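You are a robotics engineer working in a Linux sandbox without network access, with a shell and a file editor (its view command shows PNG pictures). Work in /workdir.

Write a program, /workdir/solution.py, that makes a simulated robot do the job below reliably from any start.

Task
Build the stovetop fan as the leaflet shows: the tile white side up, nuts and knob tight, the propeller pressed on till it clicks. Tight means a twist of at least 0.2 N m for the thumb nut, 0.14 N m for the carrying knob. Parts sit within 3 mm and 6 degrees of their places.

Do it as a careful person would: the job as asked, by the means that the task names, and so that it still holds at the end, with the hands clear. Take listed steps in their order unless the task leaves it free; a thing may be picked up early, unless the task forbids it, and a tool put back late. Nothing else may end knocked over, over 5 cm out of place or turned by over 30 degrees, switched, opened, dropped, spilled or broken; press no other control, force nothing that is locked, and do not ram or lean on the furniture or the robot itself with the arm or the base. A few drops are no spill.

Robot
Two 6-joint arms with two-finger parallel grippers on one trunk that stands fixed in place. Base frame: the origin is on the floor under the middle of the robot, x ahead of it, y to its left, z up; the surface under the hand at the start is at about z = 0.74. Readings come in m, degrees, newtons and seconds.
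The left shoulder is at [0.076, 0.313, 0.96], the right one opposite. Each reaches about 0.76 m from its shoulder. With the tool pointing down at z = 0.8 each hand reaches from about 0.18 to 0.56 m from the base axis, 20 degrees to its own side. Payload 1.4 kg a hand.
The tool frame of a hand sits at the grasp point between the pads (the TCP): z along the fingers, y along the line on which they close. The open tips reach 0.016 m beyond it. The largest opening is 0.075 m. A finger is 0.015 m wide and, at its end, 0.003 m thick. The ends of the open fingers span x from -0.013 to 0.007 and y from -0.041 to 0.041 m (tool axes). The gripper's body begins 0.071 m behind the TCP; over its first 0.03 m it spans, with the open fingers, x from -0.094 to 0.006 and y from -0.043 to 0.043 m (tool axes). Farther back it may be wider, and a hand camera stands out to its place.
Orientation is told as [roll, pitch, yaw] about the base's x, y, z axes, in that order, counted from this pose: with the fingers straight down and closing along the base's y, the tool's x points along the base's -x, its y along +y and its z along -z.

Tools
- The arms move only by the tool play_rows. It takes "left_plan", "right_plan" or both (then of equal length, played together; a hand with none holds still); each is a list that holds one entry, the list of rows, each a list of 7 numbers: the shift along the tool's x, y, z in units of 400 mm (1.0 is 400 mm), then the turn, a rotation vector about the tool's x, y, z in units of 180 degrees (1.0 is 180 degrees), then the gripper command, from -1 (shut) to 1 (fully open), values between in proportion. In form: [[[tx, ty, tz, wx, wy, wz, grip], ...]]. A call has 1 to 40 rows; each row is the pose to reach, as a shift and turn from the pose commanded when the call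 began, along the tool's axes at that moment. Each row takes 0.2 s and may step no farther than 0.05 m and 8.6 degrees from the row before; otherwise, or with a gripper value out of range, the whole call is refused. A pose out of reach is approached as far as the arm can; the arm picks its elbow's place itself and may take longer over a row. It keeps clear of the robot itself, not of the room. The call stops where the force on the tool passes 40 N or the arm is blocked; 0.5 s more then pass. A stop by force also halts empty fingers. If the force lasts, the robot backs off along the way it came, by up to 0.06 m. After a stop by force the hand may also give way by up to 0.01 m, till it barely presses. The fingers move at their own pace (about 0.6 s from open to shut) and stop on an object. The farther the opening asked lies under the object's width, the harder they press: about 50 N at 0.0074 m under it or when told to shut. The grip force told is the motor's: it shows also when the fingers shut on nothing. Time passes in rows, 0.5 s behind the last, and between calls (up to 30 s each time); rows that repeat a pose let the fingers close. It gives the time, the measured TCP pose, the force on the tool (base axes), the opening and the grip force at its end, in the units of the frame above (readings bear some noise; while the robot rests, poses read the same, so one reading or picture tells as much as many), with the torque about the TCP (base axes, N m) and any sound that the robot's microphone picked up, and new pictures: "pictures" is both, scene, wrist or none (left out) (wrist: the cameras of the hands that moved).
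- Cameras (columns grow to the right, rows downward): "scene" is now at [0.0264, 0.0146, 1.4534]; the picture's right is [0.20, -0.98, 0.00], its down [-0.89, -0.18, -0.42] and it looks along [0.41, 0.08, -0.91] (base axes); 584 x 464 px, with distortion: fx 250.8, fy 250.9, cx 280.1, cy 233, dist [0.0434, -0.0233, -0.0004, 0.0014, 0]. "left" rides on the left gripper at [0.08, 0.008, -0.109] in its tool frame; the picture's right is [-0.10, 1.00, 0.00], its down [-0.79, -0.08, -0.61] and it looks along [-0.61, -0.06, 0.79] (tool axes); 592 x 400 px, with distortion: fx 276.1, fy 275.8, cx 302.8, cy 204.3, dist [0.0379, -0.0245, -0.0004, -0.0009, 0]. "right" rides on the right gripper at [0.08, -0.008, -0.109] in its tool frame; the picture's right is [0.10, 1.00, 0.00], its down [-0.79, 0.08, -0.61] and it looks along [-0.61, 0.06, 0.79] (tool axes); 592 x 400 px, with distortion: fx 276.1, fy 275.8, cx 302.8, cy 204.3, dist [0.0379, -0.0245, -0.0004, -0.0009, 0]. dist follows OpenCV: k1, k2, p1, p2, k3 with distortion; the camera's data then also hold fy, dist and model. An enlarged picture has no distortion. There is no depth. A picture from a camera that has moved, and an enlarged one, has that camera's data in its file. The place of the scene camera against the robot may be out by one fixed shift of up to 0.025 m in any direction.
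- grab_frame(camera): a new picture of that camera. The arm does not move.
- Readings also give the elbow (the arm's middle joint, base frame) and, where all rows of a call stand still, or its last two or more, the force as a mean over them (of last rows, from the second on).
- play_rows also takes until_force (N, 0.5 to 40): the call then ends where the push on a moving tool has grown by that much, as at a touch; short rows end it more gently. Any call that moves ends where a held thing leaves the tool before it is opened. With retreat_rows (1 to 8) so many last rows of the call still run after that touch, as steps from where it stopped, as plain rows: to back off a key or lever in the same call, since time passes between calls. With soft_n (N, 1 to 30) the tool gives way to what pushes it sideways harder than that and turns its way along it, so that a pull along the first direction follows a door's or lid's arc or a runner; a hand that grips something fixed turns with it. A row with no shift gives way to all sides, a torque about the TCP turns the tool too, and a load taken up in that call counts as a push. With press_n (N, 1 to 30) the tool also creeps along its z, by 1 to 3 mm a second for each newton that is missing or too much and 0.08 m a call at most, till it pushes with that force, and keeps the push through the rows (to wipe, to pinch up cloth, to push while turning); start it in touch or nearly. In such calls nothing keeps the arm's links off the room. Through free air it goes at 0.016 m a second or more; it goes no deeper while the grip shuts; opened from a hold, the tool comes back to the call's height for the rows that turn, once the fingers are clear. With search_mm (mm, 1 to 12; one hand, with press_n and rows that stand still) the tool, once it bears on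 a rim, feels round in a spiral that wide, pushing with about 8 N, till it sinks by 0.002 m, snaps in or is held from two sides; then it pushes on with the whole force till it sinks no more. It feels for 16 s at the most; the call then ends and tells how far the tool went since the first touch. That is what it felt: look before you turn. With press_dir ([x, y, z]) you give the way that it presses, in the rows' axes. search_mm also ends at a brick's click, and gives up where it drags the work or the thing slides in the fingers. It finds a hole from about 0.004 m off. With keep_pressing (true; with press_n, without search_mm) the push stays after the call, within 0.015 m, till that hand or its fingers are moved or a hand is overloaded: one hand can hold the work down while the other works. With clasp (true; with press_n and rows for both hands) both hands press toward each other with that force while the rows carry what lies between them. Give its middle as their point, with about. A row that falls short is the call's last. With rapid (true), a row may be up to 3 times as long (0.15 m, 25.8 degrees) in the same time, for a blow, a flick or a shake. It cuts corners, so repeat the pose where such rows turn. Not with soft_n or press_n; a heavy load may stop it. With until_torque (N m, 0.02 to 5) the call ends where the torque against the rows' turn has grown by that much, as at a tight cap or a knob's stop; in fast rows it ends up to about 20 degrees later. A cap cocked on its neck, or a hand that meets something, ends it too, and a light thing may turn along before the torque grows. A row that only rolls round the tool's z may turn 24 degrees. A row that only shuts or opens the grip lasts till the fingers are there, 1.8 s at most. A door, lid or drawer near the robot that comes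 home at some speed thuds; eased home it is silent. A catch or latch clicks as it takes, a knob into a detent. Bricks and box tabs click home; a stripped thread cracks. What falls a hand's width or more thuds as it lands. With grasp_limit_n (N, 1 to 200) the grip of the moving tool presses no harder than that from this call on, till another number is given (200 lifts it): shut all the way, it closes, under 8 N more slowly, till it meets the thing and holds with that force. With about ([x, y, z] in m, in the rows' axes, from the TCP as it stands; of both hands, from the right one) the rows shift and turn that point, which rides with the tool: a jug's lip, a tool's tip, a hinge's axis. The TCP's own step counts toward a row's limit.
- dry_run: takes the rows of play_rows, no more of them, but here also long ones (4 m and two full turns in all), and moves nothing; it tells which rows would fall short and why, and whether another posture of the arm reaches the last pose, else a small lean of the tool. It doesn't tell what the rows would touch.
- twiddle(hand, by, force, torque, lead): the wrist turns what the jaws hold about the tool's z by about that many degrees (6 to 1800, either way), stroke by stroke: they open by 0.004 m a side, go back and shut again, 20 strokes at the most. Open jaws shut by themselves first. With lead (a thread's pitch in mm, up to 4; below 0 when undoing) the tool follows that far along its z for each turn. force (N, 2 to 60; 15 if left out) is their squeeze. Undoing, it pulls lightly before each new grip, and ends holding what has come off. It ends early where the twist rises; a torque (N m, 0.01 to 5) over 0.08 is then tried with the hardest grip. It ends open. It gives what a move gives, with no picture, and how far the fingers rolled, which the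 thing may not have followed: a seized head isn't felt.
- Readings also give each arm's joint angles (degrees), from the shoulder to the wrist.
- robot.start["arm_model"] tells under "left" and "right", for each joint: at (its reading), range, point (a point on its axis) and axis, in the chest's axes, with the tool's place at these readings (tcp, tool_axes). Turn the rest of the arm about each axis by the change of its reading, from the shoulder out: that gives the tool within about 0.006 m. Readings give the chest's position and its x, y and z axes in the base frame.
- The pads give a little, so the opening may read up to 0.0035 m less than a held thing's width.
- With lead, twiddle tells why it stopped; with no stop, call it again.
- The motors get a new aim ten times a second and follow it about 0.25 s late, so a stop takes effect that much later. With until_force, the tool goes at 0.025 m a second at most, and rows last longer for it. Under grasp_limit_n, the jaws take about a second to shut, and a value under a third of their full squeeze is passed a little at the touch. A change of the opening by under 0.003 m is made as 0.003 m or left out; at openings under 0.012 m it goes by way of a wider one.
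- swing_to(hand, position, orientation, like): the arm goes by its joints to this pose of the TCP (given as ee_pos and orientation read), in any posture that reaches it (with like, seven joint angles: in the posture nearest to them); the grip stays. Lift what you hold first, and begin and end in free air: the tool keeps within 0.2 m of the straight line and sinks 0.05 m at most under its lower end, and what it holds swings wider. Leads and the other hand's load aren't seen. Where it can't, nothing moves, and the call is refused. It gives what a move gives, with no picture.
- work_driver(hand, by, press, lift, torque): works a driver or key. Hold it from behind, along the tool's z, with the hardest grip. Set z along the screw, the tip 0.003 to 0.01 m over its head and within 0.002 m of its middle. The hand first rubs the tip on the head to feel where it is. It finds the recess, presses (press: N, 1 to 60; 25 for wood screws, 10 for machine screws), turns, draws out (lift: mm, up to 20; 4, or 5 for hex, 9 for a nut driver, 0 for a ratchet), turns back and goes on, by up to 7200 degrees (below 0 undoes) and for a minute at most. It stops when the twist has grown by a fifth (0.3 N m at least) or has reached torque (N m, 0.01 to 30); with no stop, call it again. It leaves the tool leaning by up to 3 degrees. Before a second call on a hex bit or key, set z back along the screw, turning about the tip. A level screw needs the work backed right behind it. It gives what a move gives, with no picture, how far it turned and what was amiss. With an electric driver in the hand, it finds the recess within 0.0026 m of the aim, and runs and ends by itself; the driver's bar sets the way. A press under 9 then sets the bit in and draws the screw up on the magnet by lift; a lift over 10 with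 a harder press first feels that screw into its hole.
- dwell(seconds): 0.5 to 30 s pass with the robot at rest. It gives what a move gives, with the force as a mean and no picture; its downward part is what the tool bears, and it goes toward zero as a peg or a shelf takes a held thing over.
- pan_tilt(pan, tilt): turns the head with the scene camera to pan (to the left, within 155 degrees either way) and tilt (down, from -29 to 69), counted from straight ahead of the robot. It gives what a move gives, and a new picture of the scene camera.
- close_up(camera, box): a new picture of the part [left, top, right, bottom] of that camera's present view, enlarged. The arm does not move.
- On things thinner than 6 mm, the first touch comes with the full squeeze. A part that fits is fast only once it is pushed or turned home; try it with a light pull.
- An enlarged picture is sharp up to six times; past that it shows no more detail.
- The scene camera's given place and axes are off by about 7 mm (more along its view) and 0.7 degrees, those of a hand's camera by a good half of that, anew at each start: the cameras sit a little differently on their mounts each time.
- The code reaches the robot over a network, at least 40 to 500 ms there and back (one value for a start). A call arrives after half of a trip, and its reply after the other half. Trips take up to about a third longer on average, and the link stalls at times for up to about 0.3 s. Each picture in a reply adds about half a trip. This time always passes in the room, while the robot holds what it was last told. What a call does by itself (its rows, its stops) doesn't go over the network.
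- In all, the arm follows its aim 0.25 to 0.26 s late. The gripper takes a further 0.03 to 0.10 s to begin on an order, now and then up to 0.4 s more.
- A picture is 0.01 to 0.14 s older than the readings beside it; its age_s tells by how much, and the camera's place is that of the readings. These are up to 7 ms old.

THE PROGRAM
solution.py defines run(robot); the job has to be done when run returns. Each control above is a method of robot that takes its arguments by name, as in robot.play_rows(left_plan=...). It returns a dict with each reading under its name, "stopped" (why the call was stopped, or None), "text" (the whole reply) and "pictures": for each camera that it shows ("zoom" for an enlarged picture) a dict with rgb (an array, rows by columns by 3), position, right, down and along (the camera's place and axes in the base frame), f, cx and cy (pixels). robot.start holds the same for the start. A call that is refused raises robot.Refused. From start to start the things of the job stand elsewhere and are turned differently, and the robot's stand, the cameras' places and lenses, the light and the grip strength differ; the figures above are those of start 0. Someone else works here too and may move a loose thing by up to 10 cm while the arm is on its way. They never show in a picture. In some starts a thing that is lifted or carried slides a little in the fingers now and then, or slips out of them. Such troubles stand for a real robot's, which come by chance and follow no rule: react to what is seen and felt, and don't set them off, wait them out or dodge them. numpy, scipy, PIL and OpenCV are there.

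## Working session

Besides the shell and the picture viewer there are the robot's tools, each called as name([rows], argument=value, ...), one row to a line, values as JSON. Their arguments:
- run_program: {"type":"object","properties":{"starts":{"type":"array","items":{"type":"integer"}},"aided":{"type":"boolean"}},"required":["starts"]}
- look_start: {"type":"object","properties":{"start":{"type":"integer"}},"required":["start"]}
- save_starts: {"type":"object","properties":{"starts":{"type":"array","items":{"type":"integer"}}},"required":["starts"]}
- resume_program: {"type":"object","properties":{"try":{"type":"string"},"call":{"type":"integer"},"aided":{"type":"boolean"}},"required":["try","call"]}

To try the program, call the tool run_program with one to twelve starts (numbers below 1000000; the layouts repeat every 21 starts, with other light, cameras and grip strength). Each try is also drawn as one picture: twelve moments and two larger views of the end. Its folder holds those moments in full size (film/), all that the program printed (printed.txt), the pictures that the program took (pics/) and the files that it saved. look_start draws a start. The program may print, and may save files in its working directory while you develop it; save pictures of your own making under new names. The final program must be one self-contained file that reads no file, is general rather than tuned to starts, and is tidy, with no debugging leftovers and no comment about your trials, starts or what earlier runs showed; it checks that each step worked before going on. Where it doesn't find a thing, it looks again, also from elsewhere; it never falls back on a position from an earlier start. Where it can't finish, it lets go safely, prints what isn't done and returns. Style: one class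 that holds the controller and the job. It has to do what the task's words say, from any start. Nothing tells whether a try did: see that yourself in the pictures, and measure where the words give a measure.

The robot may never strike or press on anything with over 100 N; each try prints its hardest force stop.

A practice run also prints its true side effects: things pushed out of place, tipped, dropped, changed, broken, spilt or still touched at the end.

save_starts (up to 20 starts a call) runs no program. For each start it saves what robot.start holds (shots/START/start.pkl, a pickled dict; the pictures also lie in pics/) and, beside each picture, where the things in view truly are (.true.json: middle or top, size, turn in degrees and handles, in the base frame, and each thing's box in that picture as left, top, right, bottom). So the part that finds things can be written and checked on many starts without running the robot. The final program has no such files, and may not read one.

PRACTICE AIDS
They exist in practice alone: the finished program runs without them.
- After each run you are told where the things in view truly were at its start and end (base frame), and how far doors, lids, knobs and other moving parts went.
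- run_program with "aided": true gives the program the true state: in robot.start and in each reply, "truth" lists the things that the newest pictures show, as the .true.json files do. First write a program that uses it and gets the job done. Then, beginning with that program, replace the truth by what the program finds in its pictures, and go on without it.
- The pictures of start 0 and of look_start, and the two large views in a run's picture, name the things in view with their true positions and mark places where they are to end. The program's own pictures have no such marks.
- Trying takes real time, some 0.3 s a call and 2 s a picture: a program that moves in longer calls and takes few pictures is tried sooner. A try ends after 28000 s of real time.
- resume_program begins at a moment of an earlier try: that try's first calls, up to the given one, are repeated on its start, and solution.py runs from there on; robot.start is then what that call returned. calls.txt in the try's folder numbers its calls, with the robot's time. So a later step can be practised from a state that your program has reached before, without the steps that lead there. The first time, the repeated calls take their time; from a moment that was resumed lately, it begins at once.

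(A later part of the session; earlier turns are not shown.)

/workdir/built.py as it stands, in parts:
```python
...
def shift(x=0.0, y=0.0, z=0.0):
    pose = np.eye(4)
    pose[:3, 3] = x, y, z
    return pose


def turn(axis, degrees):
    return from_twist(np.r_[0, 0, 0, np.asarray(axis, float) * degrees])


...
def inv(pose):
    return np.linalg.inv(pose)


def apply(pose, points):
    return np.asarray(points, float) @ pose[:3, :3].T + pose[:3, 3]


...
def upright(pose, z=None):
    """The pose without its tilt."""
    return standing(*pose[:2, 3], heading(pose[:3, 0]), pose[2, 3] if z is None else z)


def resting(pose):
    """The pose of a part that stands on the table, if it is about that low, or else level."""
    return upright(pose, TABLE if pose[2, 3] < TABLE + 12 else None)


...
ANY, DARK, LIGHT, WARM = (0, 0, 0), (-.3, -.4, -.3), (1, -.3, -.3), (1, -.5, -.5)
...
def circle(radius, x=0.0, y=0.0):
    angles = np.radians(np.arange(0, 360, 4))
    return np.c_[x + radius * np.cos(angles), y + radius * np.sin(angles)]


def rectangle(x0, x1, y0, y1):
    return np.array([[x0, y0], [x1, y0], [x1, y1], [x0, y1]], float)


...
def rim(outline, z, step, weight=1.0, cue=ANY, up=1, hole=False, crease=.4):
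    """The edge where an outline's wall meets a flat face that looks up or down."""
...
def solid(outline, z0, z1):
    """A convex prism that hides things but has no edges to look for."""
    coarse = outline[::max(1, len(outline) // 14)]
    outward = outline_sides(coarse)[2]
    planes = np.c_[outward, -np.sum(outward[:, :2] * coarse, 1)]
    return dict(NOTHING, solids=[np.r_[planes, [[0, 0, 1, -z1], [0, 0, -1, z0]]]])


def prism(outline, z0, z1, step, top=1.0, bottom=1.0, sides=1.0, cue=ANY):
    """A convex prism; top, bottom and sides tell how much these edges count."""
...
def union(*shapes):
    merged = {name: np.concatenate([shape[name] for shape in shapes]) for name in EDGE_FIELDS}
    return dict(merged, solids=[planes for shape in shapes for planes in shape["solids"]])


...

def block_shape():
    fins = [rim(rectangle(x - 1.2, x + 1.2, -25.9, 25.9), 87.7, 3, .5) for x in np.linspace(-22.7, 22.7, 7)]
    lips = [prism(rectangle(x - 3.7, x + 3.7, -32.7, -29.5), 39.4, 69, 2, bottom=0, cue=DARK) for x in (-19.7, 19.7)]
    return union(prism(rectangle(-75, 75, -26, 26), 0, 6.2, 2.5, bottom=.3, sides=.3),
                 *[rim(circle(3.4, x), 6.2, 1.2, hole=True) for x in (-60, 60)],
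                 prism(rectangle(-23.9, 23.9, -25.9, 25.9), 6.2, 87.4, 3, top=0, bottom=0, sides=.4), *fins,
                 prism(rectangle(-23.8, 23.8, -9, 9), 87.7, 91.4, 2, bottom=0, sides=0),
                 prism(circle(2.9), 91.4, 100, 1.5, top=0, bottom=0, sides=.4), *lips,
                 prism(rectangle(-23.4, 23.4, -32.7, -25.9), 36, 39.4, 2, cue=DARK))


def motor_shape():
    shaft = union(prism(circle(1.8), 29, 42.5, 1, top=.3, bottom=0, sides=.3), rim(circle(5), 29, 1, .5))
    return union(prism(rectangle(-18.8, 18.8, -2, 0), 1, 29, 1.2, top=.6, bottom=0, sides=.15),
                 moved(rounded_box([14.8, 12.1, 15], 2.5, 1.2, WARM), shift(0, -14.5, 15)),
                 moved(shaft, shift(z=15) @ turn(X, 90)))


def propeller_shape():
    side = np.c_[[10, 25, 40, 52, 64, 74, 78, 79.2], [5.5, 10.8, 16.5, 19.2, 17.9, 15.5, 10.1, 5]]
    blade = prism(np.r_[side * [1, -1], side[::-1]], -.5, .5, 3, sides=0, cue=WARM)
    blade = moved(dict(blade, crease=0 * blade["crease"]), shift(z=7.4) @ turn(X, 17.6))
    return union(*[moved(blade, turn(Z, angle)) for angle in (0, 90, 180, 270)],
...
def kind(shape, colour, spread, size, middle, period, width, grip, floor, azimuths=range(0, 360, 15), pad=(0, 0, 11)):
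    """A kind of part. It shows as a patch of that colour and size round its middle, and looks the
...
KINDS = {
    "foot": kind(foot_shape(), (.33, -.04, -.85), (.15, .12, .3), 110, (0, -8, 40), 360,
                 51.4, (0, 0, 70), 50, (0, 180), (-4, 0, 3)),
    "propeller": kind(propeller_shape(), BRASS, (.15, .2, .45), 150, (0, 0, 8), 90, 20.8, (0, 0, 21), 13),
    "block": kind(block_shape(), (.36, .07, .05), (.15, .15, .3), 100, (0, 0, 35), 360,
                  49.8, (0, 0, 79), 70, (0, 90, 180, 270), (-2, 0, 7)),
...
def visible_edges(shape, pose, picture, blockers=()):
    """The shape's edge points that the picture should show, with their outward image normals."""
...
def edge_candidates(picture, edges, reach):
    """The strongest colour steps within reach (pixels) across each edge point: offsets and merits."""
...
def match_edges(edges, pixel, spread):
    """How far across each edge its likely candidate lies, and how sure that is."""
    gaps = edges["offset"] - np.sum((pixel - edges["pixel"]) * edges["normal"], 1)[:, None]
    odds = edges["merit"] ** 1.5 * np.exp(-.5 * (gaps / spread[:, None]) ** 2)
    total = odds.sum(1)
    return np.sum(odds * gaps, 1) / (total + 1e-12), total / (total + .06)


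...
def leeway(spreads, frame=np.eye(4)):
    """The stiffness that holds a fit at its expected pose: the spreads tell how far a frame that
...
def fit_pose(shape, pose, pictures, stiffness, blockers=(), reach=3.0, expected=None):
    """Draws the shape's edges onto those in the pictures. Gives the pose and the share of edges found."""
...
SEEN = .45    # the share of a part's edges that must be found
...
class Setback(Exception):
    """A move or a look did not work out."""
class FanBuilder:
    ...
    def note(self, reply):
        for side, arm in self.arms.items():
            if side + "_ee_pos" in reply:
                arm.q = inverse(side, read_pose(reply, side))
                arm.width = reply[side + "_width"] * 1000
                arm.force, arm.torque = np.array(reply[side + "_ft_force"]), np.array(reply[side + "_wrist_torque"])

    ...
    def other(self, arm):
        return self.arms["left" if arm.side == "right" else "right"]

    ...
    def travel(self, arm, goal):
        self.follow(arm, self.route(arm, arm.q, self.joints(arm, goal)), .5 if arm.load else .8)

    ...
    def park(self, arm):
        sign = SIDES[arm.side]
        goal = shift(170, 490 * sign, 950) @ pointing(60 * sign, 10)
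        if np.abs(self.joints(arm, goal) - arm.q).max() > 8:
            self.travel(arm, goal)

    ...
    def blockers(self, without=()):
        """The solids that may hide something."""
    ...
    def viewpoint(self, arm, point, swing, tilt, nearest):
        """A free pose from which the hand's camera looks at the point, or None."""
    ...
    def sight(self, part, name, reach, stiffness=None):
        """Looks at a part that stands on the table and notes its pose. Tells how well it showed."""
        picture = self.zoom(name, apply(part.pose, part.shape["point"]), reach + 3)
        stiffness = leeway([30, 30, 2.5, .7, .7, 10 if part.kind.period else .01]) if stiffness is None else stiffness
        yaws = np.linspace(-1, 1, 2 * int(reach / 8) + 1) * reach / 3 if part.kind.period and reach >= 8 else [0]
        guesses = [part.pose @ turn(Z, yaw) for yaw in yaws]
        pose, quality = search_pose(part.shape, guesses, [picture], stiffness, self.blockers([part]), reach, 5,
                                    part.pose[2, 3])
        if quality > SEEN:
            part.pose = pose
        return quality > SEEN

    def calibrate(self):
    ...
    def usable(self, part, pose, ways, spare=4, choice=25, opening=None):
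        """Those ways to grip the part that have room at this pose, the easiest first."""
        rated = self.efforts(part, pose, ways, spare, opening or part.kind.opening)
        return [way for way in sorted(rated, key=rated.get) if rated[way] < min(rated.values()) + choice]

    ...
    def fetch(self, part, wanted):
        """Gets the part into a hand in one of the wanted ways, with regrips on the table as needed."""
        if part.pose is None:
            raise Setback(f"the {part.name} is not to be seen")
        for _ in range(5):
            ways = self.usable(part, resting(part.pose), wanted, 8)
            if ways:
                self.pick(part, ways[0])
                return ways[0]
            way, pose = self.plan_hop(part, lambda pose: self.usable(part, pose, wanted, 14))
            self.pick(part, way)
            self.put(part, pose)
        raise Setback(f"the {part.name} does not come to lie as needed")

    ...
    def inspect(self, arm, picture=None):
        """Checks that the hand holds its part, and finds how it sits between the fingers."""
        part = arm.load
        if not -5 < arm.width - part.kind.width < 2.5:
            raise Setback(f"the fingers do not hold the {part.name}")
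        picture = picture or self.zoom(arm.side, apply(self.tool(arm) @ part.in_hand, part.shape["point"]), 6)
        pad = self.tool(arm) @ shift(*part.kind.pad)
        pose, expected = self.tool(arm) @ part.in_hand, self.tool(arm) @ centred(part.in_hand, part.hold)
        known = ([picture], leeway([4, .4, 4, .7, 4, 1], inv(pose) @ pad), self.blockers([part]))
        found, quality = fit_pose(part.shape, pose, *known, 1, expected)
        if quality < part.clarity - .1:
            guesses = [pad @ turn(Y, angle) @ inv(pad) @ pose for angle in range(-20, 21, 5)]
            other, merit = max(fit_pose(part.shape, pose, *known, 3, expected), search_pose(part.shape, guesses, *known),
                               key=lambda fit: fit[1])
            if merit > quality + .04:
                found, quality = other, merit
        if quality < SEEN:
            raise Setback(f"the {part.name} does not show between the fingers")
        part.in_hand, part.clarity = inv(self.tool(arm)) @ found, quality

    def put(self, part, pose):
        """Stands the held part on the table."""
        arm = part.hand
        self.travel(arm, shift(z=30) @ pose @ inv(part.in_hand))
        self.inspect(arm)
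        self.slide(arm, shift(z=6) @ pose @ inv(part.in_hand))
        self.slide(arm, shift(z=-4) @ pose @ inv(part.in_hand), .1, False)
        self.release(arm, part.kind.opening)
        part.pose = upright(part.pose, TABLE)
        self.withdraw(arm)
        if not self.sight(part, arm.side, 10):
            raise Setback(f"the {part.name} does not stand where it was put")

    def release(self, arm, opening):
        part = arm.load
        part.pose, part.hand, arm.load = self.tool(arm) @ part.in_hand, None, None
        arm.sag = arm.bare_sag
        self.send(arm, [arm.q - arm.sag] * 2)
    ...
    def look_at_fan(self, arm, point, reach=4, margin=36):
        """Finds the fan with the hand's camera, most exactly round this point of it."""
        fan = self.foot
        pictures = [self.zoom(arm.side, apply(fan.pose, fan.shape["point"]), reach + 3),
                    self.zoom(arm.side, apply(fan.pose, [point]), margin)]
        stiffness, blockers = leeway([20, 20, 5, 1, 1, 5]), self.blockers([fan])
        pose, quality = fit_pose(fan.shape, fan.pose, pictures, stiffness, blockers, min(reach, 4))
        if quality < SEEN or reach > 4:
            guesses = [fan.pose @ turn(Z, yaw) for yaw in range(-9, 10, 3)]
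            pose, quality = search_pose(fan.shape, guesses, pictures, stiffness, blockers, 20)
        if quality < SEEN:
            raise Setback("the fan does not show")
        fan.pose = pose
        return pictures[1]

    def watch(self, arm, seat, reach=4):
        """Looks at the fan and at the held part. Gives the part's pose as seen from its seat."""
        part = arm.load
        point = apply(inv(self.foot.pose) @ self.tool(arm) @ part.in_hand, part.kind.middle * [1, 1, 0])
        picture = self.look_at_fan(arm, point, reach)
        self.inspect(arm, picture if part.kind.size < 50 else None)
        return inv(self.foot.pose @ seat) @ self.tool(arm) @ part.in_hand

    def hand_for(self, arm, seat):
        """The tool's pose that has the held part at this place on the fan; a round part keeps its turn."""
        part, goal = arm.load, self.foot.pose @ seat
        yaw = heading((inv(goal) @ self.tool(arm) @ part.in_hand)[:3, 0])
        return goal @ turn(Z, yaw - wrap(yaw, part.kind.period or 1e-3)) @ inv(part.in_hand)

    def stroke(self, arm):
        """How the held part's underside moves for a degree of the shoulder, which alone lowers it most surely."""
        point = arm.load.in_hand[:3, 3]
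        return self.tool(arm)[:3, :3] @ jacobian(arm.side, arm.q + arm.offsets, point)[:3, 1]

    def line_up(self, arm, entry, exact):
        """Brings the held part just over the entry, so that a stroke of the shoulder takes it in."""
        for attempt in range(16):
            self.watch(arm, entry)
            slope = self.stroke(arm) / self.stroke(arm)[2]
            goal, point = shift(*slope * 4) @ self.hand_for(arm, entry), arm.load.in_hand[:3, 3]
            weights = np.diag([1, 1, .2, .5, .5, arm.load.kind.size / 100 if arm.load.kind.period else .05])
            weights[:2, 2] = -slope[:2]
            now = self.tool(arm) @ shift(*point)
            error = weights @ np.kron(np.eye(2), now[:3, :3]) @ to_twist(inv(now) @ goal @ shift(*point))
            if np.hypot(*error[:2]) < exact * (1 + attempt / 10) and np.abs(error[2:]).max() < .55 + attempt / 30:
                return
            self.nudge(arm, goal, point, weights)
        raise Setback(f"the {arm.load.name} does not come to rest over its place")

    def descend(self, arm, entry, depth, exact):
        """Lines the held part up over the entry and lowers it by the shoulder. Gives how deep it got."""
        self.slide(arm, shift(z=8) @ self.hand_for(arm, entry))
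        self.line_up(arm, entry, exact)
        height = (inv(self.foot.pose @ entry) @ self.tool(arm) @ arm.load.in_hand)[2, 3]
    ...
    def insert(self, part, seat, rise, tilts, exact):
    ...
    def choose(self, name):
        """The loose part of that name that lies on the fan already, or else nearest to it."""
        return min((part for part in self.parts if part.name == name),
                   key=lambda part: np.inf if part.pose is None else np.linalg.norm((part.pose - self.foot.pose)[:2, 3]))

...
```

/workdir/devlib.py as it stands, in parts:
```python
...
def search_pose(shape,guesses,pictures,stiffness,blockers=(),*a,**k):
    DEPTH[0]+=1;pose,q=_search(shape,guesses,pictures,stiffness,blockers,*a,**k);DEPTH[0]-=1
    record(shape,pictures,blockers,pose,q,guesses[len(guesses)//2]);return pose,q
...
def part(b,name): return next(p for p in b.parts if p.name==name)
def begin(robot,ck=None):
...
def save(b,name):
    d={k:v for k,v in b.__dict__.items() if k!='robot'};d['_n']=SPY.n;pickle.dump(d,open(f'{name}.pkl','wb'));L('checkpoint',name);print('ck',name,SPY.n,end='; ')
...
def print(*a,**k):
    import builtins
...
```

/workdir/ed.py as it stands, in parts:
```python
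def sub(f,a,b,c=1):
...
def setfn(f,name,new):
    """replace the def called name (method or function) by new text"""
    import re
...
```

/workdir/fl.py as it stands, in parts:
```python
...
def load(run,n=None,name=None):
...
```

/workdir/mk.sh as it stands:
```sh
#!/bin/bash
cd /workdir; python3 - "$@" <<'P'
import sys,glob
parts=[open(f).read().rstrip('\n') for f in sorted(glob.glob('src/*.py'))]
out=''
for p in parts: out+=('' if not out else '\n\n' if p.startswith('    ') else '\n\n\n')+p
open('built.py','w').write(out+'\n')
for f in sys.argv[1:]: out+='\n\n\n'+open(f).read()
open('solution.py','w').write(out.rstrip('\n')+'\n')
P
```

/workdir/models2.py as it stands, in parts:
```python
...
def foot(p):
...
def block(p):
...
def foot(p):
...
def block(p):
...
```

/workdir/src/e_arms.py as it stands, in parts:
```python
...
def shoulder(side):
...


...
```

View /workdir/runs/032_start1/film.png

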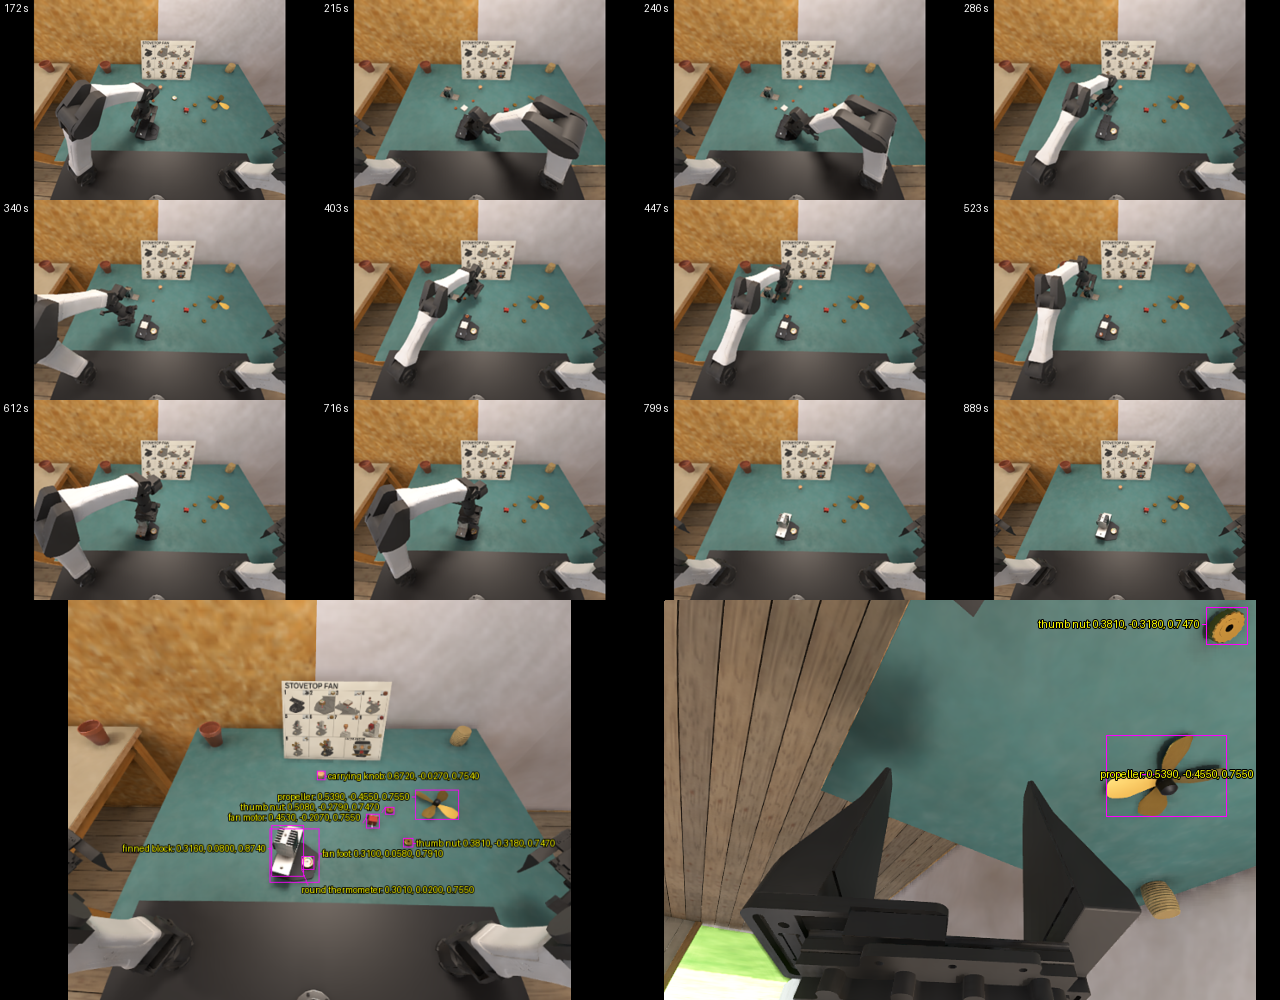

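```bash
cd /workdir && ./lg 032 200 | tail -50; ls runs/032_start1/fits | tail -40
```

```text
[374 579s] WATCH block [0.04 0.46 9.72] tilt [ 0.1 -1.2] yaw -0.6 w 47.9 q 0.81
[378 582s] WATCH block [ 0.22 -0.47  5.33] tilt [ 0.4 -1.5] yaw 0.8 w 47.9 q 0.81
[382 586s] WATCH block [2.29 1.21 5.49] tilt [0.4 0. ] yaw 0.1 w 47.9 q 0.81
[386 589s] WATCH block [ 2.19 -0.75  5.52] tilt [0.9 0.7] yaw -0.3 w 47.9 q 0.81
[390 592s] WATCH block [ 2.   -0.79  5.54] tilt [0.9 0.7] yaw -0.2 w 47.9 q 0.80
[394 596s] WATCH block [-0.04  0.06  0.84] tilt [ 1.3 -0.1] yaw -0.1 w 47.9 q 0.82
[398 599s] WATCH block [ 0.88 -1.48  7.92] tilt [0.1 0.2] yaw -0.2 w 47.9 q 0.81
[402 602s] WATCH block [-0.4   0.1   3.78] tilt [ 0.2 -0.7] yaw 0.0 w 47.9 q 0.82
[406 605s] WATCH block [ 0.08 -0.24  3.9 ] tilt [ 0.1 -0.6] yaw 0.0 w 47.9 q 0.82
[410 609s] WATCH block [ 1.1  -0.43  4.13] tilt [ 0.4 -0.6] yaw -0.0 w 47.9 q 0.82
[414 612s] WATCH block [ 1.36 -0.47  4.3 ] tilt [ 0.5 -0.7] yaw -0.1 w 47.9 q 0.82
[418 616s] WATCH block [-0.33  0.51  0.33] tilt [ 0.8 -0.9] yaw 0.0 w 47.9 q 0.82
[422 619s] WATCH block [ 2.23 -1.2   9.04] tilt [0.1 0. ] yaw -0.0 w 47.9 q 0.80
[426 622s] WATCH block [ 0.25 -0.06  2.86] tilt [ 0.9 -0.7] yaw 0.0 w 47.9 q 0.82
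[430 625s] WATCH block [ 0.39 -0.07  3.  ] tilt [ 0.9 -0.6] yaw 0.0 w 47.9 q 0.81
[434 628s] WATCH block [ 0.56 -0.12  3.1 ] tilt [ 0.9 -0.7] yaw 0.0 w 47.9 q 0.81
[438 632s] WATCH block [ 2.13 -1.28  7.76] tilt [0.4 0.6] yaw -0.4 w 47.9 q 0.80
[442 635s] WATCH block [ 0.94 -0.41  4.08] tilt [0.9 0.3] yaw -0.4 w 47.9 q 0.81
[446 638s] WATCH block [ 1.02 -0.5   4.26] tilt [0.9 0.4] yaw -0.2 w 47.9 q 0.81
[450 642s] WATCH block [-0.82 -0.23  0.74] tilt [ 1.  -0.6] yaw 0.0 w 47.9 q 0.81
[454 645s] WATCH block [ 0.81 -0.86  9.98] tilt [0.4 0.6] yaw -0.0 w 47.9 q 0.79
[458 648s] WATCH block [ 1.86 -1.61  3.52] tilt [ 1.2 -0.3] yaw 0.0 w 47.9 q 0.81
[462 651s] WATCH block [ 2.69 -1.53  5.44] tilt [0.9 0.3] yaw -0.2 w 47.9 q 0.81
[466 654s] WATCH block [ 2.05 -1.25  5.06] tilt [1.  0.3] yaw -0.0 w 47.8 q 0.81
[470 658s] WATCH block [ 0.05 -0.33  0.93] tilt [ 1.3 -0.2] yaw 0.1 w 47.9 q 0.81
[474 662s] WATCH block [ 2.46 -0.67  9.93] tilt [-0.  -0.1] yaw 0.1 w 47.9 q 0.81
[478 665s] WATCH block [ 0.92 -0.27  4.65] tilt [ 0.8 -0.6] yaw -0.1 w 47.9 q 0.81
[482 668s] WATCH block [ 0.44 -0.3   4.63] tilt [ 0.7 -0.6] yaw 0.3 w 47.9 q 0.82
[486 672s] WATCH block [ 1.13 -0.42  4.83] tilt [ 0.7 -0.7] yaw -0.1 w 47.9 q 0.81
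[490 675s] WATCH block [ 1.36 -1.03  4.76] tilt [ 0.7 -0.4] yaw -0.5 w 47.9 q 0.81
[494 679s] WATCH block [-0.63 -0.06  0.6 ] tilt [ 1.1 -1. ] yaw -0.4 w 47.9 q 0.81
[498 682s] WATCH block [ 0.88 -3.46 10.52] tilt [0.2 1.2] yaw -0.2 w 47.9 q 0.80
[502 686s] WATCH block [ 1.52 -2.09  2.4 ] tilt [ 1.1 -0.6] yaw -0.2 w 47.9 q 0.82
[506 690s] WATCH block [ 2.57 -2.65  5.3 ] tilt [ 0.7 -0.3] yaw -0.2 w 47.9 q 0.81
[510 693s] WATCH block [ 2.94 -1.87  5.08] tilt [ 0.6 -0.6] yaw -0.1 w 47.9 q 0.82
[514 696s] WATCH block [ 1.12 -0.77  3.76] tilt [ 0.9 -0.8] yaw -0.0 w 47.8 q 0.82
[518 700s] WATCH block [-0.16  6.03 -8.63] tilt [2.2 1.4] yaw 0.2 w 47.9 q 0.82
[521 700s] WATCH block [-0.55  4.68 10.43] tilt [2.1 1.5] yaw 0.3 w 47.9 q 0.82
[525 706s] WATCH block [-2.17  4.44  1.98] tilt [-1.   2.4] yaw 0.7 w 47.9 q 0.81
[529 710s] WATCH block [-1.38  4.26  3.51] tilt [ 0. -1.] yaw 0.4 w 47.9 q 0.82
[533 713s] WATCH block [-1.2   4.26  3.42] tilt [ 0.  -0.9] yaw 0.3 w 47.8 q 0.82
[539 721s] setback: the fan does not show
[562 745s] setback: no hand can take the block
[585 776s] setback: no hand can take the block
[608 809s] setback: no hand can take the block
[631 841s] setback: no hand can take the block
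[654 873s] setback: no hand can take the block
[654 873s] Traceback (most recent call last):
<run_path>.Setback: it did not work in six attempts

0532_fan0.jpg
0532_fan1.jpg
0533_block0.jpg
0539_fan0.jpg
0539_fan1.jpg
0556_propeller0.jpg
0557_block0.jpg
0558_block0.jpg
0559_motor0.jpg
0560_knob0.jpg
0561_nut0.jpg
0562_nut0.jpg
0579_propeller0.jpg
0580_block0.jpg
0581_block0.jpg
0582_motor0.jpg
0583_knob0.jpg
0584_nut0.jpg
0585_nut0.jpg
0602_propeller0.jpg
0603_block0.jpg
0604_block0.jpg
0605_motor0.jpg
0606_knob0.jpg
0607_nut0.jpg
0608_nut0.jpg
0625_propeller0.jpg
0626_block0.jpg
0627_block0.jpg
0628_motor0.jpg
0629_knob0.jpg
0630_nut0.jpg
0631_nut0.jpg
0648_propeller0.jpg
0649_block0.jpg
0650_block0.jpg
0651_motor0.jpg
0652_knob0.jpg
0653_nut0.jpg
0654_nut0.jpg
```

```bash
cd /workdir && cat mont.py; ls runs/032_start1/fits | grep -n "block\|fan" | head -60 | tr '\n' ' '; ls pics start0 start0/pics; find runs -name "*leaf*" | head
```

```text
import sys, cv2, numpy as np
def montage(files, out, cols=2, scale=1.0, label=True):
    ims=[]
    for f in files:
        im=cv2.imread(f) if isinstance(f,str) else f
        if scale!=1: im=cv2.resize(im,None,fx=scale,fy=scale,interpolation=cv2.INTER_AREA if scale<1 else cv2.INTER_CUBIC)
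        im=im.copy()
        if label and isinstance(f,str): cv2.putText(im,'/'.join(f.split('/')[-3:]).replace('pics/',''),(4,14),0,0.45,(0,255,255),1)
        ims.append(im)
    h=max(i.shape[0] for i in ims); w=max(i.shape[1] for i in ims)
    rows=(len(ims)+cols-1)//cols
    M=np.zeros((rows*h,cols*w,3),np.uint8)
    for k,im in enumerate(ims):
        r,c=divmod(k,cols); M[r*h:r*h+im.shape[0],c*w:c*w+im.shape[1]]=im
    cv2.imwrite(out,M)
if __name__=='__main__':
    montage(sys.argv[4:],sys.argv[1],int(sys.argv[2]),float(sys.argv[3]))
6:0224_fan0.jpg 7:0224_fan1.jpg 9:0227_fan0.jpg 10:0227_fan1.jpg 12:0230_fan0.jpg 13:0230_fan1.jpg 15:0233_fan0.jpg 16:0233_fan1.jpg 18:0236_fan0.jpg 19:0236_fan1.jpg 21:0238_fan0.jpg 22:0238_fan1.jpg 24:0241_fan0.jpg 25:0241_fan1.jpg 27:0246_fan0.jpg 28:0246_fan1.jpg 29:0249_fan0.jpg 30:0249_fan1.jpg 35:0270_block0.jpg 36:0271_block0.jpg 48:0292_fan0.jpg 49:0292_fan1.jpg 51:0295_fan0.jpg 52:0295_fan1.jpg 54:0298_fan0.jpg 55:0298_fan1.jpg 57:0301_fan0.jpg 58:0301_fan1.jpg 60:0304_fan0.jpg 61:0304_fan1.jpg 63:0307_fan0.jpg 64:0307_fan1.jpg 66:0310_fan0.jpg 67:0310_fan1.jpg 69:0313_fan0.jpg 70:0313_fan1.jpg 72:0315_fan0.jpg 73:0315_fan1.jpg 75:0318_fan0.jpg 76:0318_fan1.jpg 78:0323_fan0.jpg 79:0323_fan1.jpg 80:0326_fan0.jpg 81:0326_fan1.jpg 84:0329_block0.jpg 85:0331_block0.jpg 86:0333_block0.jpg 87:0335_block0.jpg 88:0337_block0.jpg 89:0339_block0.jpg 90:0341_block0.jpg 91:0347_block0.jpg 92:0350_block0.jpg 93:0352_block0.jpg 94:0354_block0.jpg 95:0356_block0.jpg 96:0358_block0.jpg 97:0360_block0.jpg 98:0362_block0.jpg 99:0364_block0.jpg pics:

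start0:
pics

start0/pics:
000_left.json
000_left.png
000_right.json
000_right.png
000_scene.json
000_scene.png
```

```bash
cd /workdir/runs/032_start1/fits && ls | sed -n 100,125p | tr '\n' ' '; python3 /workdir/mont.py /workdir/tmp/m.png 3 0.8 0329_block0.jpg 0333_block0.jpg 0341_block0.jpg 0350_block0.jpg 0393_fan0.jpg 0394_block0.jpg 0556_propeller0.jpg 0557_block0.jpg 0539_fan0.jpg
```

```text
0366_block0.jpg 0369_fan0.jpg 0369_fan1.jpg 0370_block0.jpg 0373_fan0.jpg 0373_fan1.jpg 0374_block0.jpg 0377_fan0.jpg 0377_fan1.jpg 0378_block0.jpg 0381_fan0.jpg 0381_fan1.jpg 0382_block0.jpg 0385_fan0.jpg 0385_fan1.jpg 0386_block0.jpg 0389_fan0.jpg 0389_fan1.jpg 0390_block0.jpg 0393_fan0.jpg 0393_fan1.jpg 0394_block0.jpg 0397_fan0.jpg 0397_fan1.jpg 0398_block0.jpg 0401_fan0.jpg 
```

View /workdir/tmp/m.png

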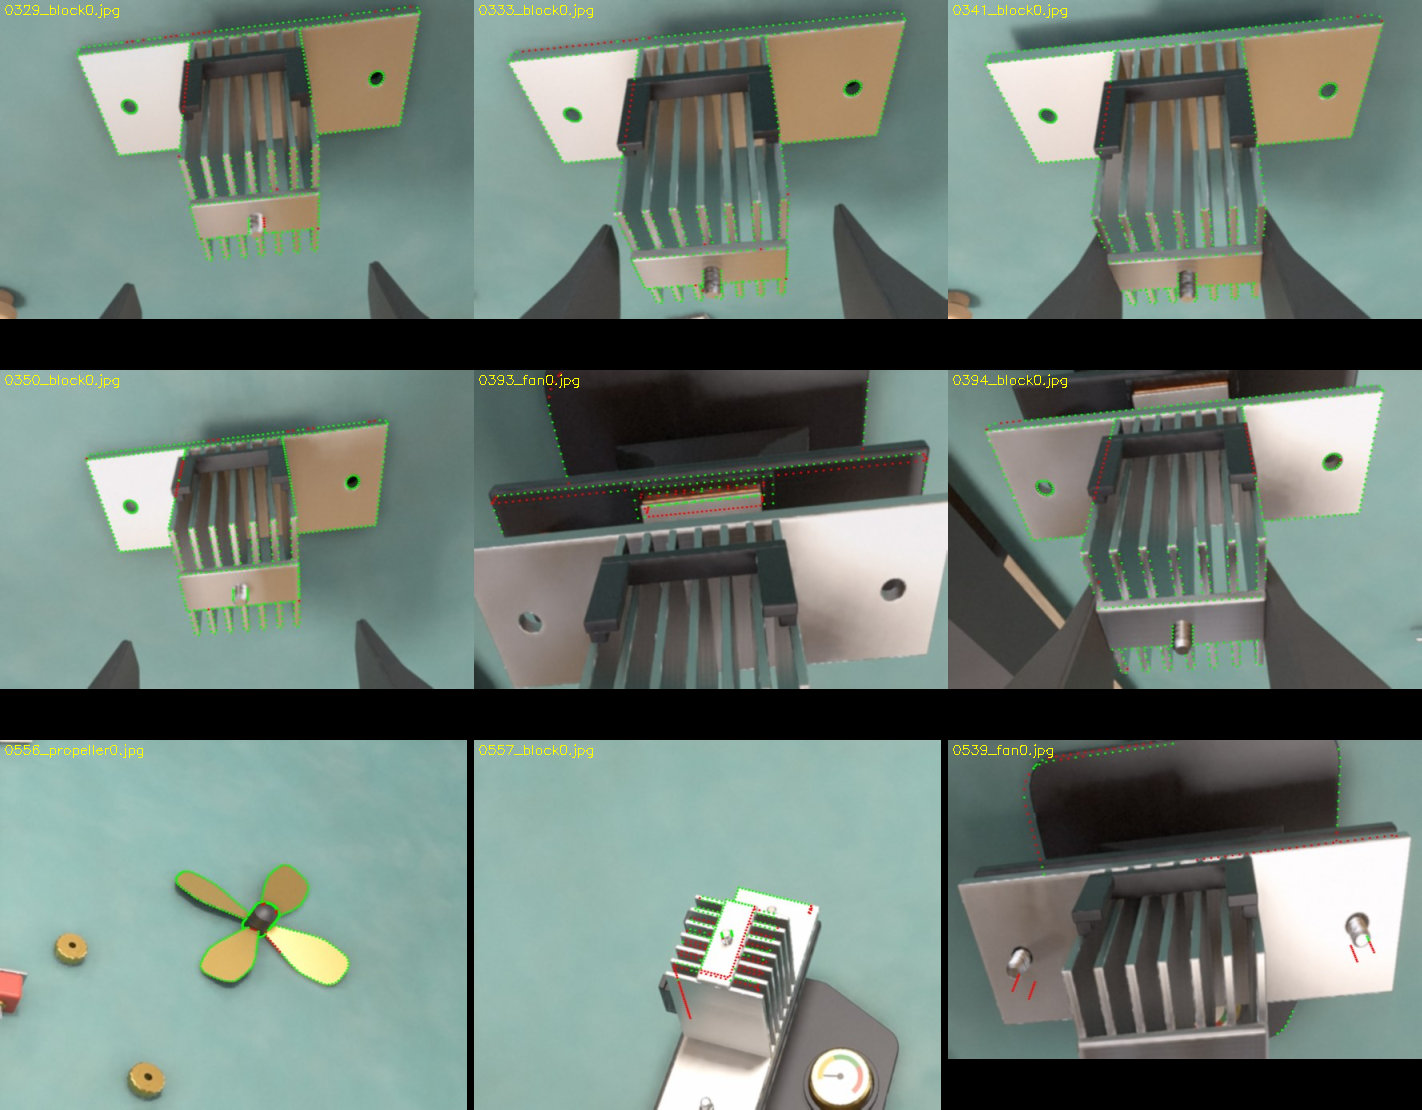

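```bash
cd /workdir && cat > t.py <<'E'
from ed import *
setfn('c','block_shape','''
def block_shape():
    fins = [rim(rectangle(x - 1.2, x + 1.2, -25.9, 25.9), 87.7, 3, .5) for x in np.linspace(-22.7, 22.7, 7)]
    lips = [prism(rectangle(x - 3.7, x + 3.7, -32.6, -29.9), 39.5, 67.6, 2, bottom=0, cue=DARK) for x in (-19.7, 19.7)]
    walls = [solid(rectangle(x - 2, x + 2, -29.9, -25.9), 39.5, 66.5) for x in (-21.4, 21.4)]
    return union(prism(rectangle(-75, 75, -26, 26), 0, 6.4, 2.5, bottom=.3, sides=.3),
                 *[rim(circle(3.5, x), 6.4, 1.2, hole=True) for x in (-60, 60)],
                 prism(rectangle(-23.9, 23.9, -25.9, 25.9), 6.4, 87.4, 3, top=0, bottom=0, sides=.4), *fins,
                 prism(rectangle(-23.8, 23.8, -9, 9), 87.7, 91.4, 2, bottom=0, sides=0),
                 prism(circle(2.9), 91.4, 100, 1.5, top=0, bottom=0, sides=.4), *lips, *walls,
                 prism(rectangle(-23.4, 23.4, -32.6, -25.9), 36, 39.5, 2, cue=DARK))


def pocket_evidence(block, pose, picture, blockers):
    """Above zero if the picture shows the block's pocket where this pose has it, below zero if it does not."""
    pose = fit_pose(block, pose, [picture], leeway([3, 3, 3, 1, 1, 2]), blockers, 1.5)[0]
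    edges = visible_edges(block, pose, picture, blockers)
    edges["offset"], edges["merit"] = edge_candidates(picture, edges, 4)
    trust = match_edges(edges, edges["pixel"], np.hypot(.6, .15 * edges["scale"]))[1]
    telling = (edges["point"][:, 1] < -26.5) & (np.abs(block["tangent"][edges["index"], 2]) < .5)
    return (trust - .37) @ (edges["weight"] * telling)
''')
sub('l','''        """Looks at a part that stands on the table and notes its pose. Tells how well it showed."""''','''        """Looks at a standing part and notes its pose. Gives the picture if the part showed in it."""''')
sub('l','''        if quality > SEEN:
            part.pose = pose
        return quality > SEEN
''','''        if quality < SEEN:
            return None
        part.pose = pose
        return picture

    def find_front(self, block):
        """Only its pocket tells the block's front from its back: looks for that till it is sure."""
        arms = sorted(self.arms.values(), key=lambda arm: np.linalg.norm(block.pose[:3, 3] - shoulder(arm.side)))
        evidence = 0
        for arm, swing in itertools.product(arms, (0, -40, 40)):
            tool = self.viewpoint(arm, apply(block.pose, block.kind.middle), swing, 10, 200)
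            if tool is not None and abs(evidence) < 8:
                self.park(self.other(arm))
                self.travel(arm, tool)
                picture = self.sight(block, arm.side, 22)
                if picture is None:
                    raise Setback("the block is not where it was")
                for sign, yaw in ((1, 0), (-1, 180)):
                    evidence += sign * pocket_evidence(block.shape, block.pose @ turn(Z, yaw), picture, self.blockers([block]))
        block.pose = block.pose @ turn(Z, 180 * (evidence < 0))
''')
E
python3 t.py && ./mk.sh && cat > t2.py <<'E'
exec(open('fl.py').read())
import glob
for run in ['032_start1']:
  for f in load(run,name='block'):
    if f['n']>368: continue
    s=KINDS['block'].shape
    print(f['n'],round(f['q'],2),[round(pocket_evidence(s,f['pose']@turn(Z,y),f['pics'][0],f['blockers']),1) for y in (0,180)])
E
python3 t2.py
```

```text
270 0.5 [np.float64(-2.2), np.float64(2.8)]
271 0.79 [np.float64(-1.9), np.float64(7.3)]
329 0.83 [np.float64(0.0), np.float64(21.4)]
331 0.84 [np.float64(0.0), np.float64(21.8)]
333 0.83 [np.float64(0.0), np.float64(23.0)]
335 0.83 [np.float64(0.0), np.float64(23.2)]
337 0.84 [np.float64(0.0), np.float64(22.3)]
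339 0.84 [np.float64(0.0), np.float64(23.1)]
341 0.85 [np.float64(0.0), np.float64(23.4)]
347 0.82 [np.float64(0.0), np.float64(22.8)]
350 0.84 [np.float64(0.0), np.float64(17.8)]
352 0.81 [np.float64(0.0), np.float64(19.6)]
354 0.81 [np.float64(0.0), np.float64(20.5)]
356 0.81 [np.float64(0.0), np.float64(20.7)]
358 0.81 [np.float64(0.0), np.float64(20.6)]
360 0.8 [np.float64(0.0), np.float64(21.1)]
362 0.81 [np.float64(0.0), np.float64(20.5)]
364 0.81 [np.float64(0.0), np.float64(19.6)]
366 0.83 [np.float64(0.0), np.float64(19.8)]
```

```bash
cd /workdir && cat > t.py <<'E'
from ed import *
sub('n','''        pose, quality = fit_pose(fan.shape, fan.pose, pictures, stiffness, blockers, min(reach, 4))
        if quality < SEEN or reach > 4:
            guesses = [fan.pose @ turn(Z, yaw) for yaw in range(-9, 10, 3)]
''','''        pose, quality = fit_pose(fan.shape, fan.pose, pictures, stiffness, blockers, min(reach, 4), upright(fan.pose))
        if quality < SEEN or reach > 4:
            guesses = [upright(fan.pose) @ turn(Z, yaw) for yaw in range(-9, 10, 3)]
''')
setfn('n','watch','''
    def watch(self, arm, seat, reach=4):
        """Looks at the fan and at the held part. Gives the part's pose as seen from its seat."""
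        part = arm.load
        point = apply(inv(self.foot.pose) @ self.tool(arm) @ part.in_hand, part.kind.middle * [1, 1, 0])
        if part.name == "block":
            self.inspect(arm)
            self.watch_across(arm, point, reach)
        else:
            picture = self.look_at_fan(arm, point, reach)
            self.inspect(arm, picture if part.kind.size < 50 else None)
        return inv(self.foot.pose @ seat) @ self.tool(arm) @ part.in_hand

    def post(self, viewer, point):
        """Sets a hand's camera where it sees the fan round this point from the side."""
        for swing, tilt in itertools.product((0, -20, 20), (30, 20, 10)):
            tool = self.viewpoint(viewer, apply(self.foot.pose, point), swing, tilt, 240)
            if tool is not None:
                self.travel(viewer, tool)
                self.look_at_fan(viewer, point, 15)
                viewer.fan = self.foot.pose
                return
        raise Setback(f"the {viewer.side} camera finds no place to watch from")

    def watch_across(self, arm, point, reach):
        """The held part hides the fan from its own hand, so the other hand's camera looks at both."""
        fan, part, viewer = self.foot, arm.load, self.other(arm)
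        held = self.tool(arm) @ part.in_hand
        guess, fan.pose = inv(fan.pose) @ held, viewer.fan
        known = ([self.look_at_fan(viewer, point, 2, 85)], leeway([8, 8, 8, 2, 2, 2]), self.blockers([part]))
        viewer.fan = fan.pose
        pose, quality = fit_pose(part.shape, fan.pose @ guess, *known)
        if quality < SEEN + .15 or reach > 4:
            pose, quality = search_pose(part.shape, [fan.pose @ guess], *known, 15)
        if quality < SEEN:
            raise Setback(f"the {part.name} does not show over the fan")
        fan.pose = held @ inv(pose) @ fan.pose
''')
sub('n','''        arm = part.hand
        self.travel(arm, self.foot.pose @ seat @ shift(z=rise + 25)''','''        arm = part.hand
        if part.name == "block":
            self.post(self.other(arm), apply(entry, [0, 0, 10]))
        self.travel(arm, self.foot.pose @ seat @ shift(z=rise + 25)''')
sub('m','''        for _ in range(5):
            ways = self.usable(part, resting(part.pose), wanted, 8)''','''        if part.name == "block":
            self.find_front(part)
        for _ in range(5):
            ways = self.usable(part, resting(part.pose), wanted, 8)''')
E
python3 t.py && cat > dev_b.py <<'E'
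@guarded
def run(robot):
    b=begin(robot,'032_start1/spacers.pkl');b.note(robot.start)
    b.insert(b.choose('block'),shift(0,0,84),19,(0,10),.35);save(b,'block')
E
./mk.sh devlib.py dev_b.py
```

```text
(no output)
```

resume_program(try="032_start1", call=326)

```text
start 1: the program ran to its end; ended at 574 s after 39 calls; force stops 0; side effects: fan sink is still touched; picture: runs/033_start1/film.png
truly, at the start (base frame, m): fan foot middle [0.314, -0.025, 0.791], turned -60.0 degrees; round thermometer middle [0.57, -0.135, 0.747], turned -151.0 degrees; thermo tile middle [0.479, 0.093, 0.745], turned -38.0 degrees; finned block middle [0.587, 0.217, 0.79], turned -105.0 degrees; fan motor middle [0.453, -0.207, 0.755], turned -101.0 degrees; insulating spacer middle [0.545, 0.029, 0.745], turned 3.0 degrees; insulating spacer middle [0.477, 0.157, 0.745], turned 69.0 degrees; thumb nut middle [0.508, -0.279, 0.747], turned -176.0 degrees; thumb nut middle [0.381, -0.318, 0.747], turned 40.0 degrees; carrying knob middle [0.672, -0.027, 0.754], turned -23.0 degrees; propeller middle [0.539, -0.455, 0.755], turned 47.0 degrees
truly, at the end (base frame, m): fan foot middle [0.31, 0.058, 0.791], turned -14.0 degrees; round thermometer middle [0.301, 0.02, 0.755], turned -111.0 degrees; thermo tile middle [0.314, 0.076, 0.819], turned -13.0 degrees; finned block middle [0.543, 0.216, 0.834], turned -103.0 degrees; fan motor middle [0.453, -0.207, 0.755], turned -101.0 degrees; insulating spacer middle [0.257, 0.09, 0.819], turned -28.0 degrees; insulating spacer middle [0.373, 0.061, 0.819], turned 43.0 degrees; thumb nut middle [0.508, -0.279, 0.747], turned -176.0 degrees; carrying knob middle [0.672, -0.027, 0.754], turned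 -23.0 degrees; propeller middle [0.539, -0.455, 0.755], turned 47.0 degrees; clay pot middle [0.878, 0.46, 0.782], turned -90.0 degrees; leaflet middle [0.87, -0.078, 0.873], turned -91.0 degrees
EXC Setback('the left arm finds no free way')
```

```bash
cd /workdir && cut -c1-220 runs/033_start1/log.txt | tail -60
```

```text
[327 512s]     mv l  d [-12.3  32.9 -29.2 -27.1  28.   74.3] err [-0.04  0.19 -0.31  0.27 -0.05 -0.44] mm [ 0.6  0.5 -0.2] F [ 0.4  0.6 -0.2] sag [ 0.2  0.   0.5 -0.2  0.   0.2]
[328 512s]   fit block q=0.82 at [582.07 207.68 739.61] yaw 74.5 tilt 1.0 d [ 3.45  1.65  0.69 -0.75 -0.57  0.18]
[328 512s]   fit block q=0.82 at [582.08 207.68 739.62] yaw 74.5 tilt 1.0 d [ 0.   -0.01  0.   -0.04 -0.01  0.01]
[328 512s]   fit block q=0.85 at [582.08 207.69 739.62] yaw -105.6 tilt 0.9 d [-0.01  0.01  0.01 -0.1  -0.01 -0.03]
[328 512s] PICK block ('left', 90, 20) [582.07 207.68]
[330 519s]     mv l  d [  0.1  18.5 -52.3  43.   -1.2  -4.5] err [-0.3  -0.47  0.65 -1.14 -0.08 -0.11] mm [3.  2.2 1.7] F [ 1.9 -0.6  0.2] sag [ 0.2 -0.1  0.7 -0.5  0.   0.2]
[331 519s]   fit block q=0.85 at [585.17 207.17 738.1 ] yaw -105.8 tilt 0.7 d [-0.32  3.1  -1.57 -0.26 -0.01 -0.21]
[332 522s]     mv l  d [ 0.   3.4 -2.5  0.9 -0.4 -0.2] err [-0.08 -0.38  0.68  0.    0.22 -0.24] mm [-2.1  2.  -0.2] F [-1.3  0.2 -0.5] sag [ 0.2 -0.1  0.7 -0.5  0.   0.2]
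[333 522s]   fit block q=0.85 at [585.16 207.69 738.24] yaw -105.7 tilt 0.7 d [-0.5  -0.15  0.14  0.01 -0.    0.08]
[334 524s]     mv l  d [ 0.1  3.8  1.9 -5.9 -0.1  0.3] err [-0.16 -0.01 -0.25  0.41 -0.09 -0.2 ] mm [-0.2  1.5  1.1] F [-1.2 -0.2  0.9] sag [ 0.2 -0.1  0.7 -0.5  0.   0.2]
[335 524s]   fit block q=0.84 at [584.45 207.61 738.17] yaw -105.6 tilt 0.8 d [ 0.27 -0.66 -0.05  0.06 -0.03  0.08]
[336 527s]     mv l  d [ 0.   0.   0.3 -0.3 -0.4  0.2] err [-0.07 -0.06  0.24 -0.27  0.01 -0.02] mm [ 0.2  0.7 -0.5] F [-1.5  0.6 -0.4] sag [ 0.2 -0.1  0.7 -0.5  0.   0.2]
[337 527s]   fit block q=0.85 at [584.35 208.39 738.07] yaw -105.5 tilt 0.8 d [-0.73 -0.31 -0.11 -0.01 -0.    0.07]
[339 529s]   fit block q=0.85 at [584.39 209.11 738.06] yaw -105.5 tilt 0.8 d [-1.65 -0.41  0.05  0.58  1.1   0.11]
[340 532s]     mv l block d [-0.1 -2.6 -6.5  9.1 -0.  -0. ] err [ 0.02  1.84  0.22  0.62  0.02 -0.05] mm [ -6.3   0.9 -18. ] F [ 5.2 -0.6 -2.8] sag [ 0.2 -0.1  0.7 -0.5  0.   0.2]
[341 532s]   fit block q=0.86 at [570.43 211.55 769.72] yaw -105.6 tilt 2.1 d [ 0.   -0.05 -0.02 -0.05  0.   -0.  ]
[342 536s]     mv l block d [  1.9 -11.8  21.4 -12.    1.5   5.5] err [-0.21  1.52  0.44  0.46  0.15 -0.06] mm [ -6.4   3.6 -15.1] F [-0.8  0.7 -3.2] sag [-0.   1.4  1.1 -0.   0.2  0.1]
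[343 536s]   fit block q=0.86 at [529.78 204.49 755.39] yaw -101.5 tilt 2.4 d [ 0.01 -0.01  0.02 -0.   -0.02 -0.  ]
[344 538s]     mv l block d [ 0.2 -0.   2.6 -5.  -0.1  0. ] err [-0.11  0.02 -0.39  0.41 -0.31  0.07] mm [ 0.3 -0.1  1.4] F [ 0.6 -0.2 -3.1] sag [-0.1  1.4  0.9  0.2  0.2  0.1]
[345 540s]     mv l block d [ 0.1  0.7  1.5 -2.2  0.3 -0.1] err [-0.02 -0.64 -0.79  0.55  0.02 -0.48] mm [ 3.5 -0.1  8.9] F [ 1.5  0.8 -2.3] sag [-0.1  1.4  0.9  0.2  0.2  0.1]
[348 545s]     mv l  d [-0.  -4.  -2.1  6.1 -0.  -0. ] err [-0.05 -0.32  0.32 -0.21 -0.03 -0.04] mm [-0.2  0.4  1.1] F [ 0.7  0.4 -0.5] sag [ 0.2 -0.3  0.8 -0.5  0.   0.2]
[349 545s]   fit block q=0.82 at [545.01 206.99 738.09] yaw -103.4 tilt 0.7 d [-6.97 -1.48 -1.91  0.53  0.4  -1.18]
[349 545s] PICK block ('left', 0, 0) [545.01 206.99]
[351 552s]     mv l  d [  4.9  15.  -28.5  33.5   1.6 -86.9] err [-0.4   0.16 -0.77  0.48 -0.09  0.24] mm [1.1 3.1 2. ] F [ 3.6 -0.6  1. ] sag [ 0.2 -0.3  0.8 -0.5  0.   0.2]
[352 552s]   fit block q=0.86 at [546.16 206.6  738.07] yaw -104.0 tilt 0.6 d [ 0.11  1.2  -0.03 -0.21  0.12 -0.6 ]
[353 555s]     mv l  d [ 0.2  1.4  1.2 -1.9 -0.4 -1.1] err [-0.15  1.22 -0.81  0.72 -0.11 -0.35] mm [-1.2  1.4 -6.8] F [ 5.5 -1.7  1. ] sag [ 0.2 -0.3  0.8 -0.5  0.   0.2]
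[354 555s]   fit block q=0.85 at [545.93 206.51 738.75] yaw -103.8 tilt 0.8 d [ 0.13 -0.19  0.68  0.16  0.07  0.15]
[355 558s]     mv l  d [ 0.2 -0.3  8.1 -8.9  0.2  0.6] err [-0.14  0.73 -0.49  0.51 -0.01 -0.19] mm [-1.1  1.5 -4. ] F [-0.2 -0.6 -0.4] sag [ 0.2 -0.3  0.8 -0.5  0.   0.2]
[356 558s]   fit block q=0.84 at [544.02 206.   738.21] yaw -103.8 tilt 0.6 d [ 0.96 -1.74 -0.52 -0.08 -0.12  0.05]
[357 560s]     mv l  d [ 0.   0.  -0.9  1.  -0.7  0.3] err [-0.17 -0.02 -0.14  0.34 -0.14 -0.21] mm [-0.4  1.2  0.7] F [-3.5  0.3 -0.5] sag [ 0.2 -0.3  0.8 -0.5  0.   0.2]
[358 560s]   fit block q=0.85 at [543.95 207.13 737.92] yaw -103.7 tilt 0.6 d [-1.08 -0.34 -0.3  -0.05  0.04  0.12]
[360 563s]   fit block q=0.83 at [544.02 207.16 737.96] yaw -103.7 tilt 0.6 d [-0.3   1.9   0.12  1.33  0.57 -0.11]
[361 566s]     mv l block d [ -0.   -0.4 -10.6  11.    0.   -0. ] err [-0.04 -0.26  1.9  -0.73  0.04 -0.09] mm [-3.7  1.5 -6.2] F [-5.5  1.7 -3.3] sag [ 0.2 -0.3  0.8 -0.5  0.   0.2]
[362 566s]   fit block q=0.82 at [538.77 209.31 782.07] yaw -103.7 tilt 0.9 d [ 0.   -0.03 -0.02 -0.03 -0.02 -0.04]
[363 573s]     mv r  d [114.6  15.1   2.7 -38.2  -0.9  -1.7] err [ 0.05 -0.42 -0.26  1.1  -0.4   0.11] mm [-2.7 -1.2  2.2] F [-0.5 -1.2 -0.3] sag [ 0.1  0.   0.   0.3 -0.1 -0. ]
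[365 573s]   fit fan q=0.69 at [308.78  66.92 740.74] yaw -15.1 tilt 0.2 d [ 5.06 -1.48  3.01 -0.2   0.59 -0.52]
[365 573s]   fit fan q=0.69 at [308.78  66.92 740.74] yaw -15.1 tilt 0.2 d [ 5.04 -1.49  3.04  0.09  0.21 -0.52]
[365 573s] Traceback (most recent call last):
  File "solution.py", line 1602, in run
    try: f(robot)
         ~^^^^^^^
  File "solution.py", line 1639, in run
    b.insert(b.choose('block'),shift(0,0,84),19,(0,10),.35);save(b,'block')
    ~~~~~~~~^^^^^^^^^^^^^^^^^^^^^^^^^^^^^^^^^^^^^^^^^^^^^^^
  File "solution.py", line 1398, in insert
    arm = self.bring(part, seat, rise, tilts)
  File "solution.py", line 1393, in bring
    self.travel(arm, self.foot.pose @ seat @ shift(z=rise + 25) @ turn(Z, wanted[way]) @ inv(part.in_hand))
    ~~~~~~~~~~~^^^^^^^^^^^^^^^^^^^^^^^^^^^^^^^^^^^^^^^^^^^^^^^^^^^^^^^^^^^^^^^^^^^^^^^^^^^^^^^^^^^^^^^^^^^^
  File "solution.py", line 901, in travel
    self.follow(arm, self.route(arm, arm.q, self.joints(arm, goal)), .5 if arm.load else .8)
                     ~~~~~~~~~~^^^^^^^^^^^^^^^^^^^^^^^^^^^^^^^^^^^^
  File "solution.py", line 898, in route
    raise Setback(f"the {arm.side} arm finds no free way")
<run_path>.Setback: the left arm finds no free way
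```

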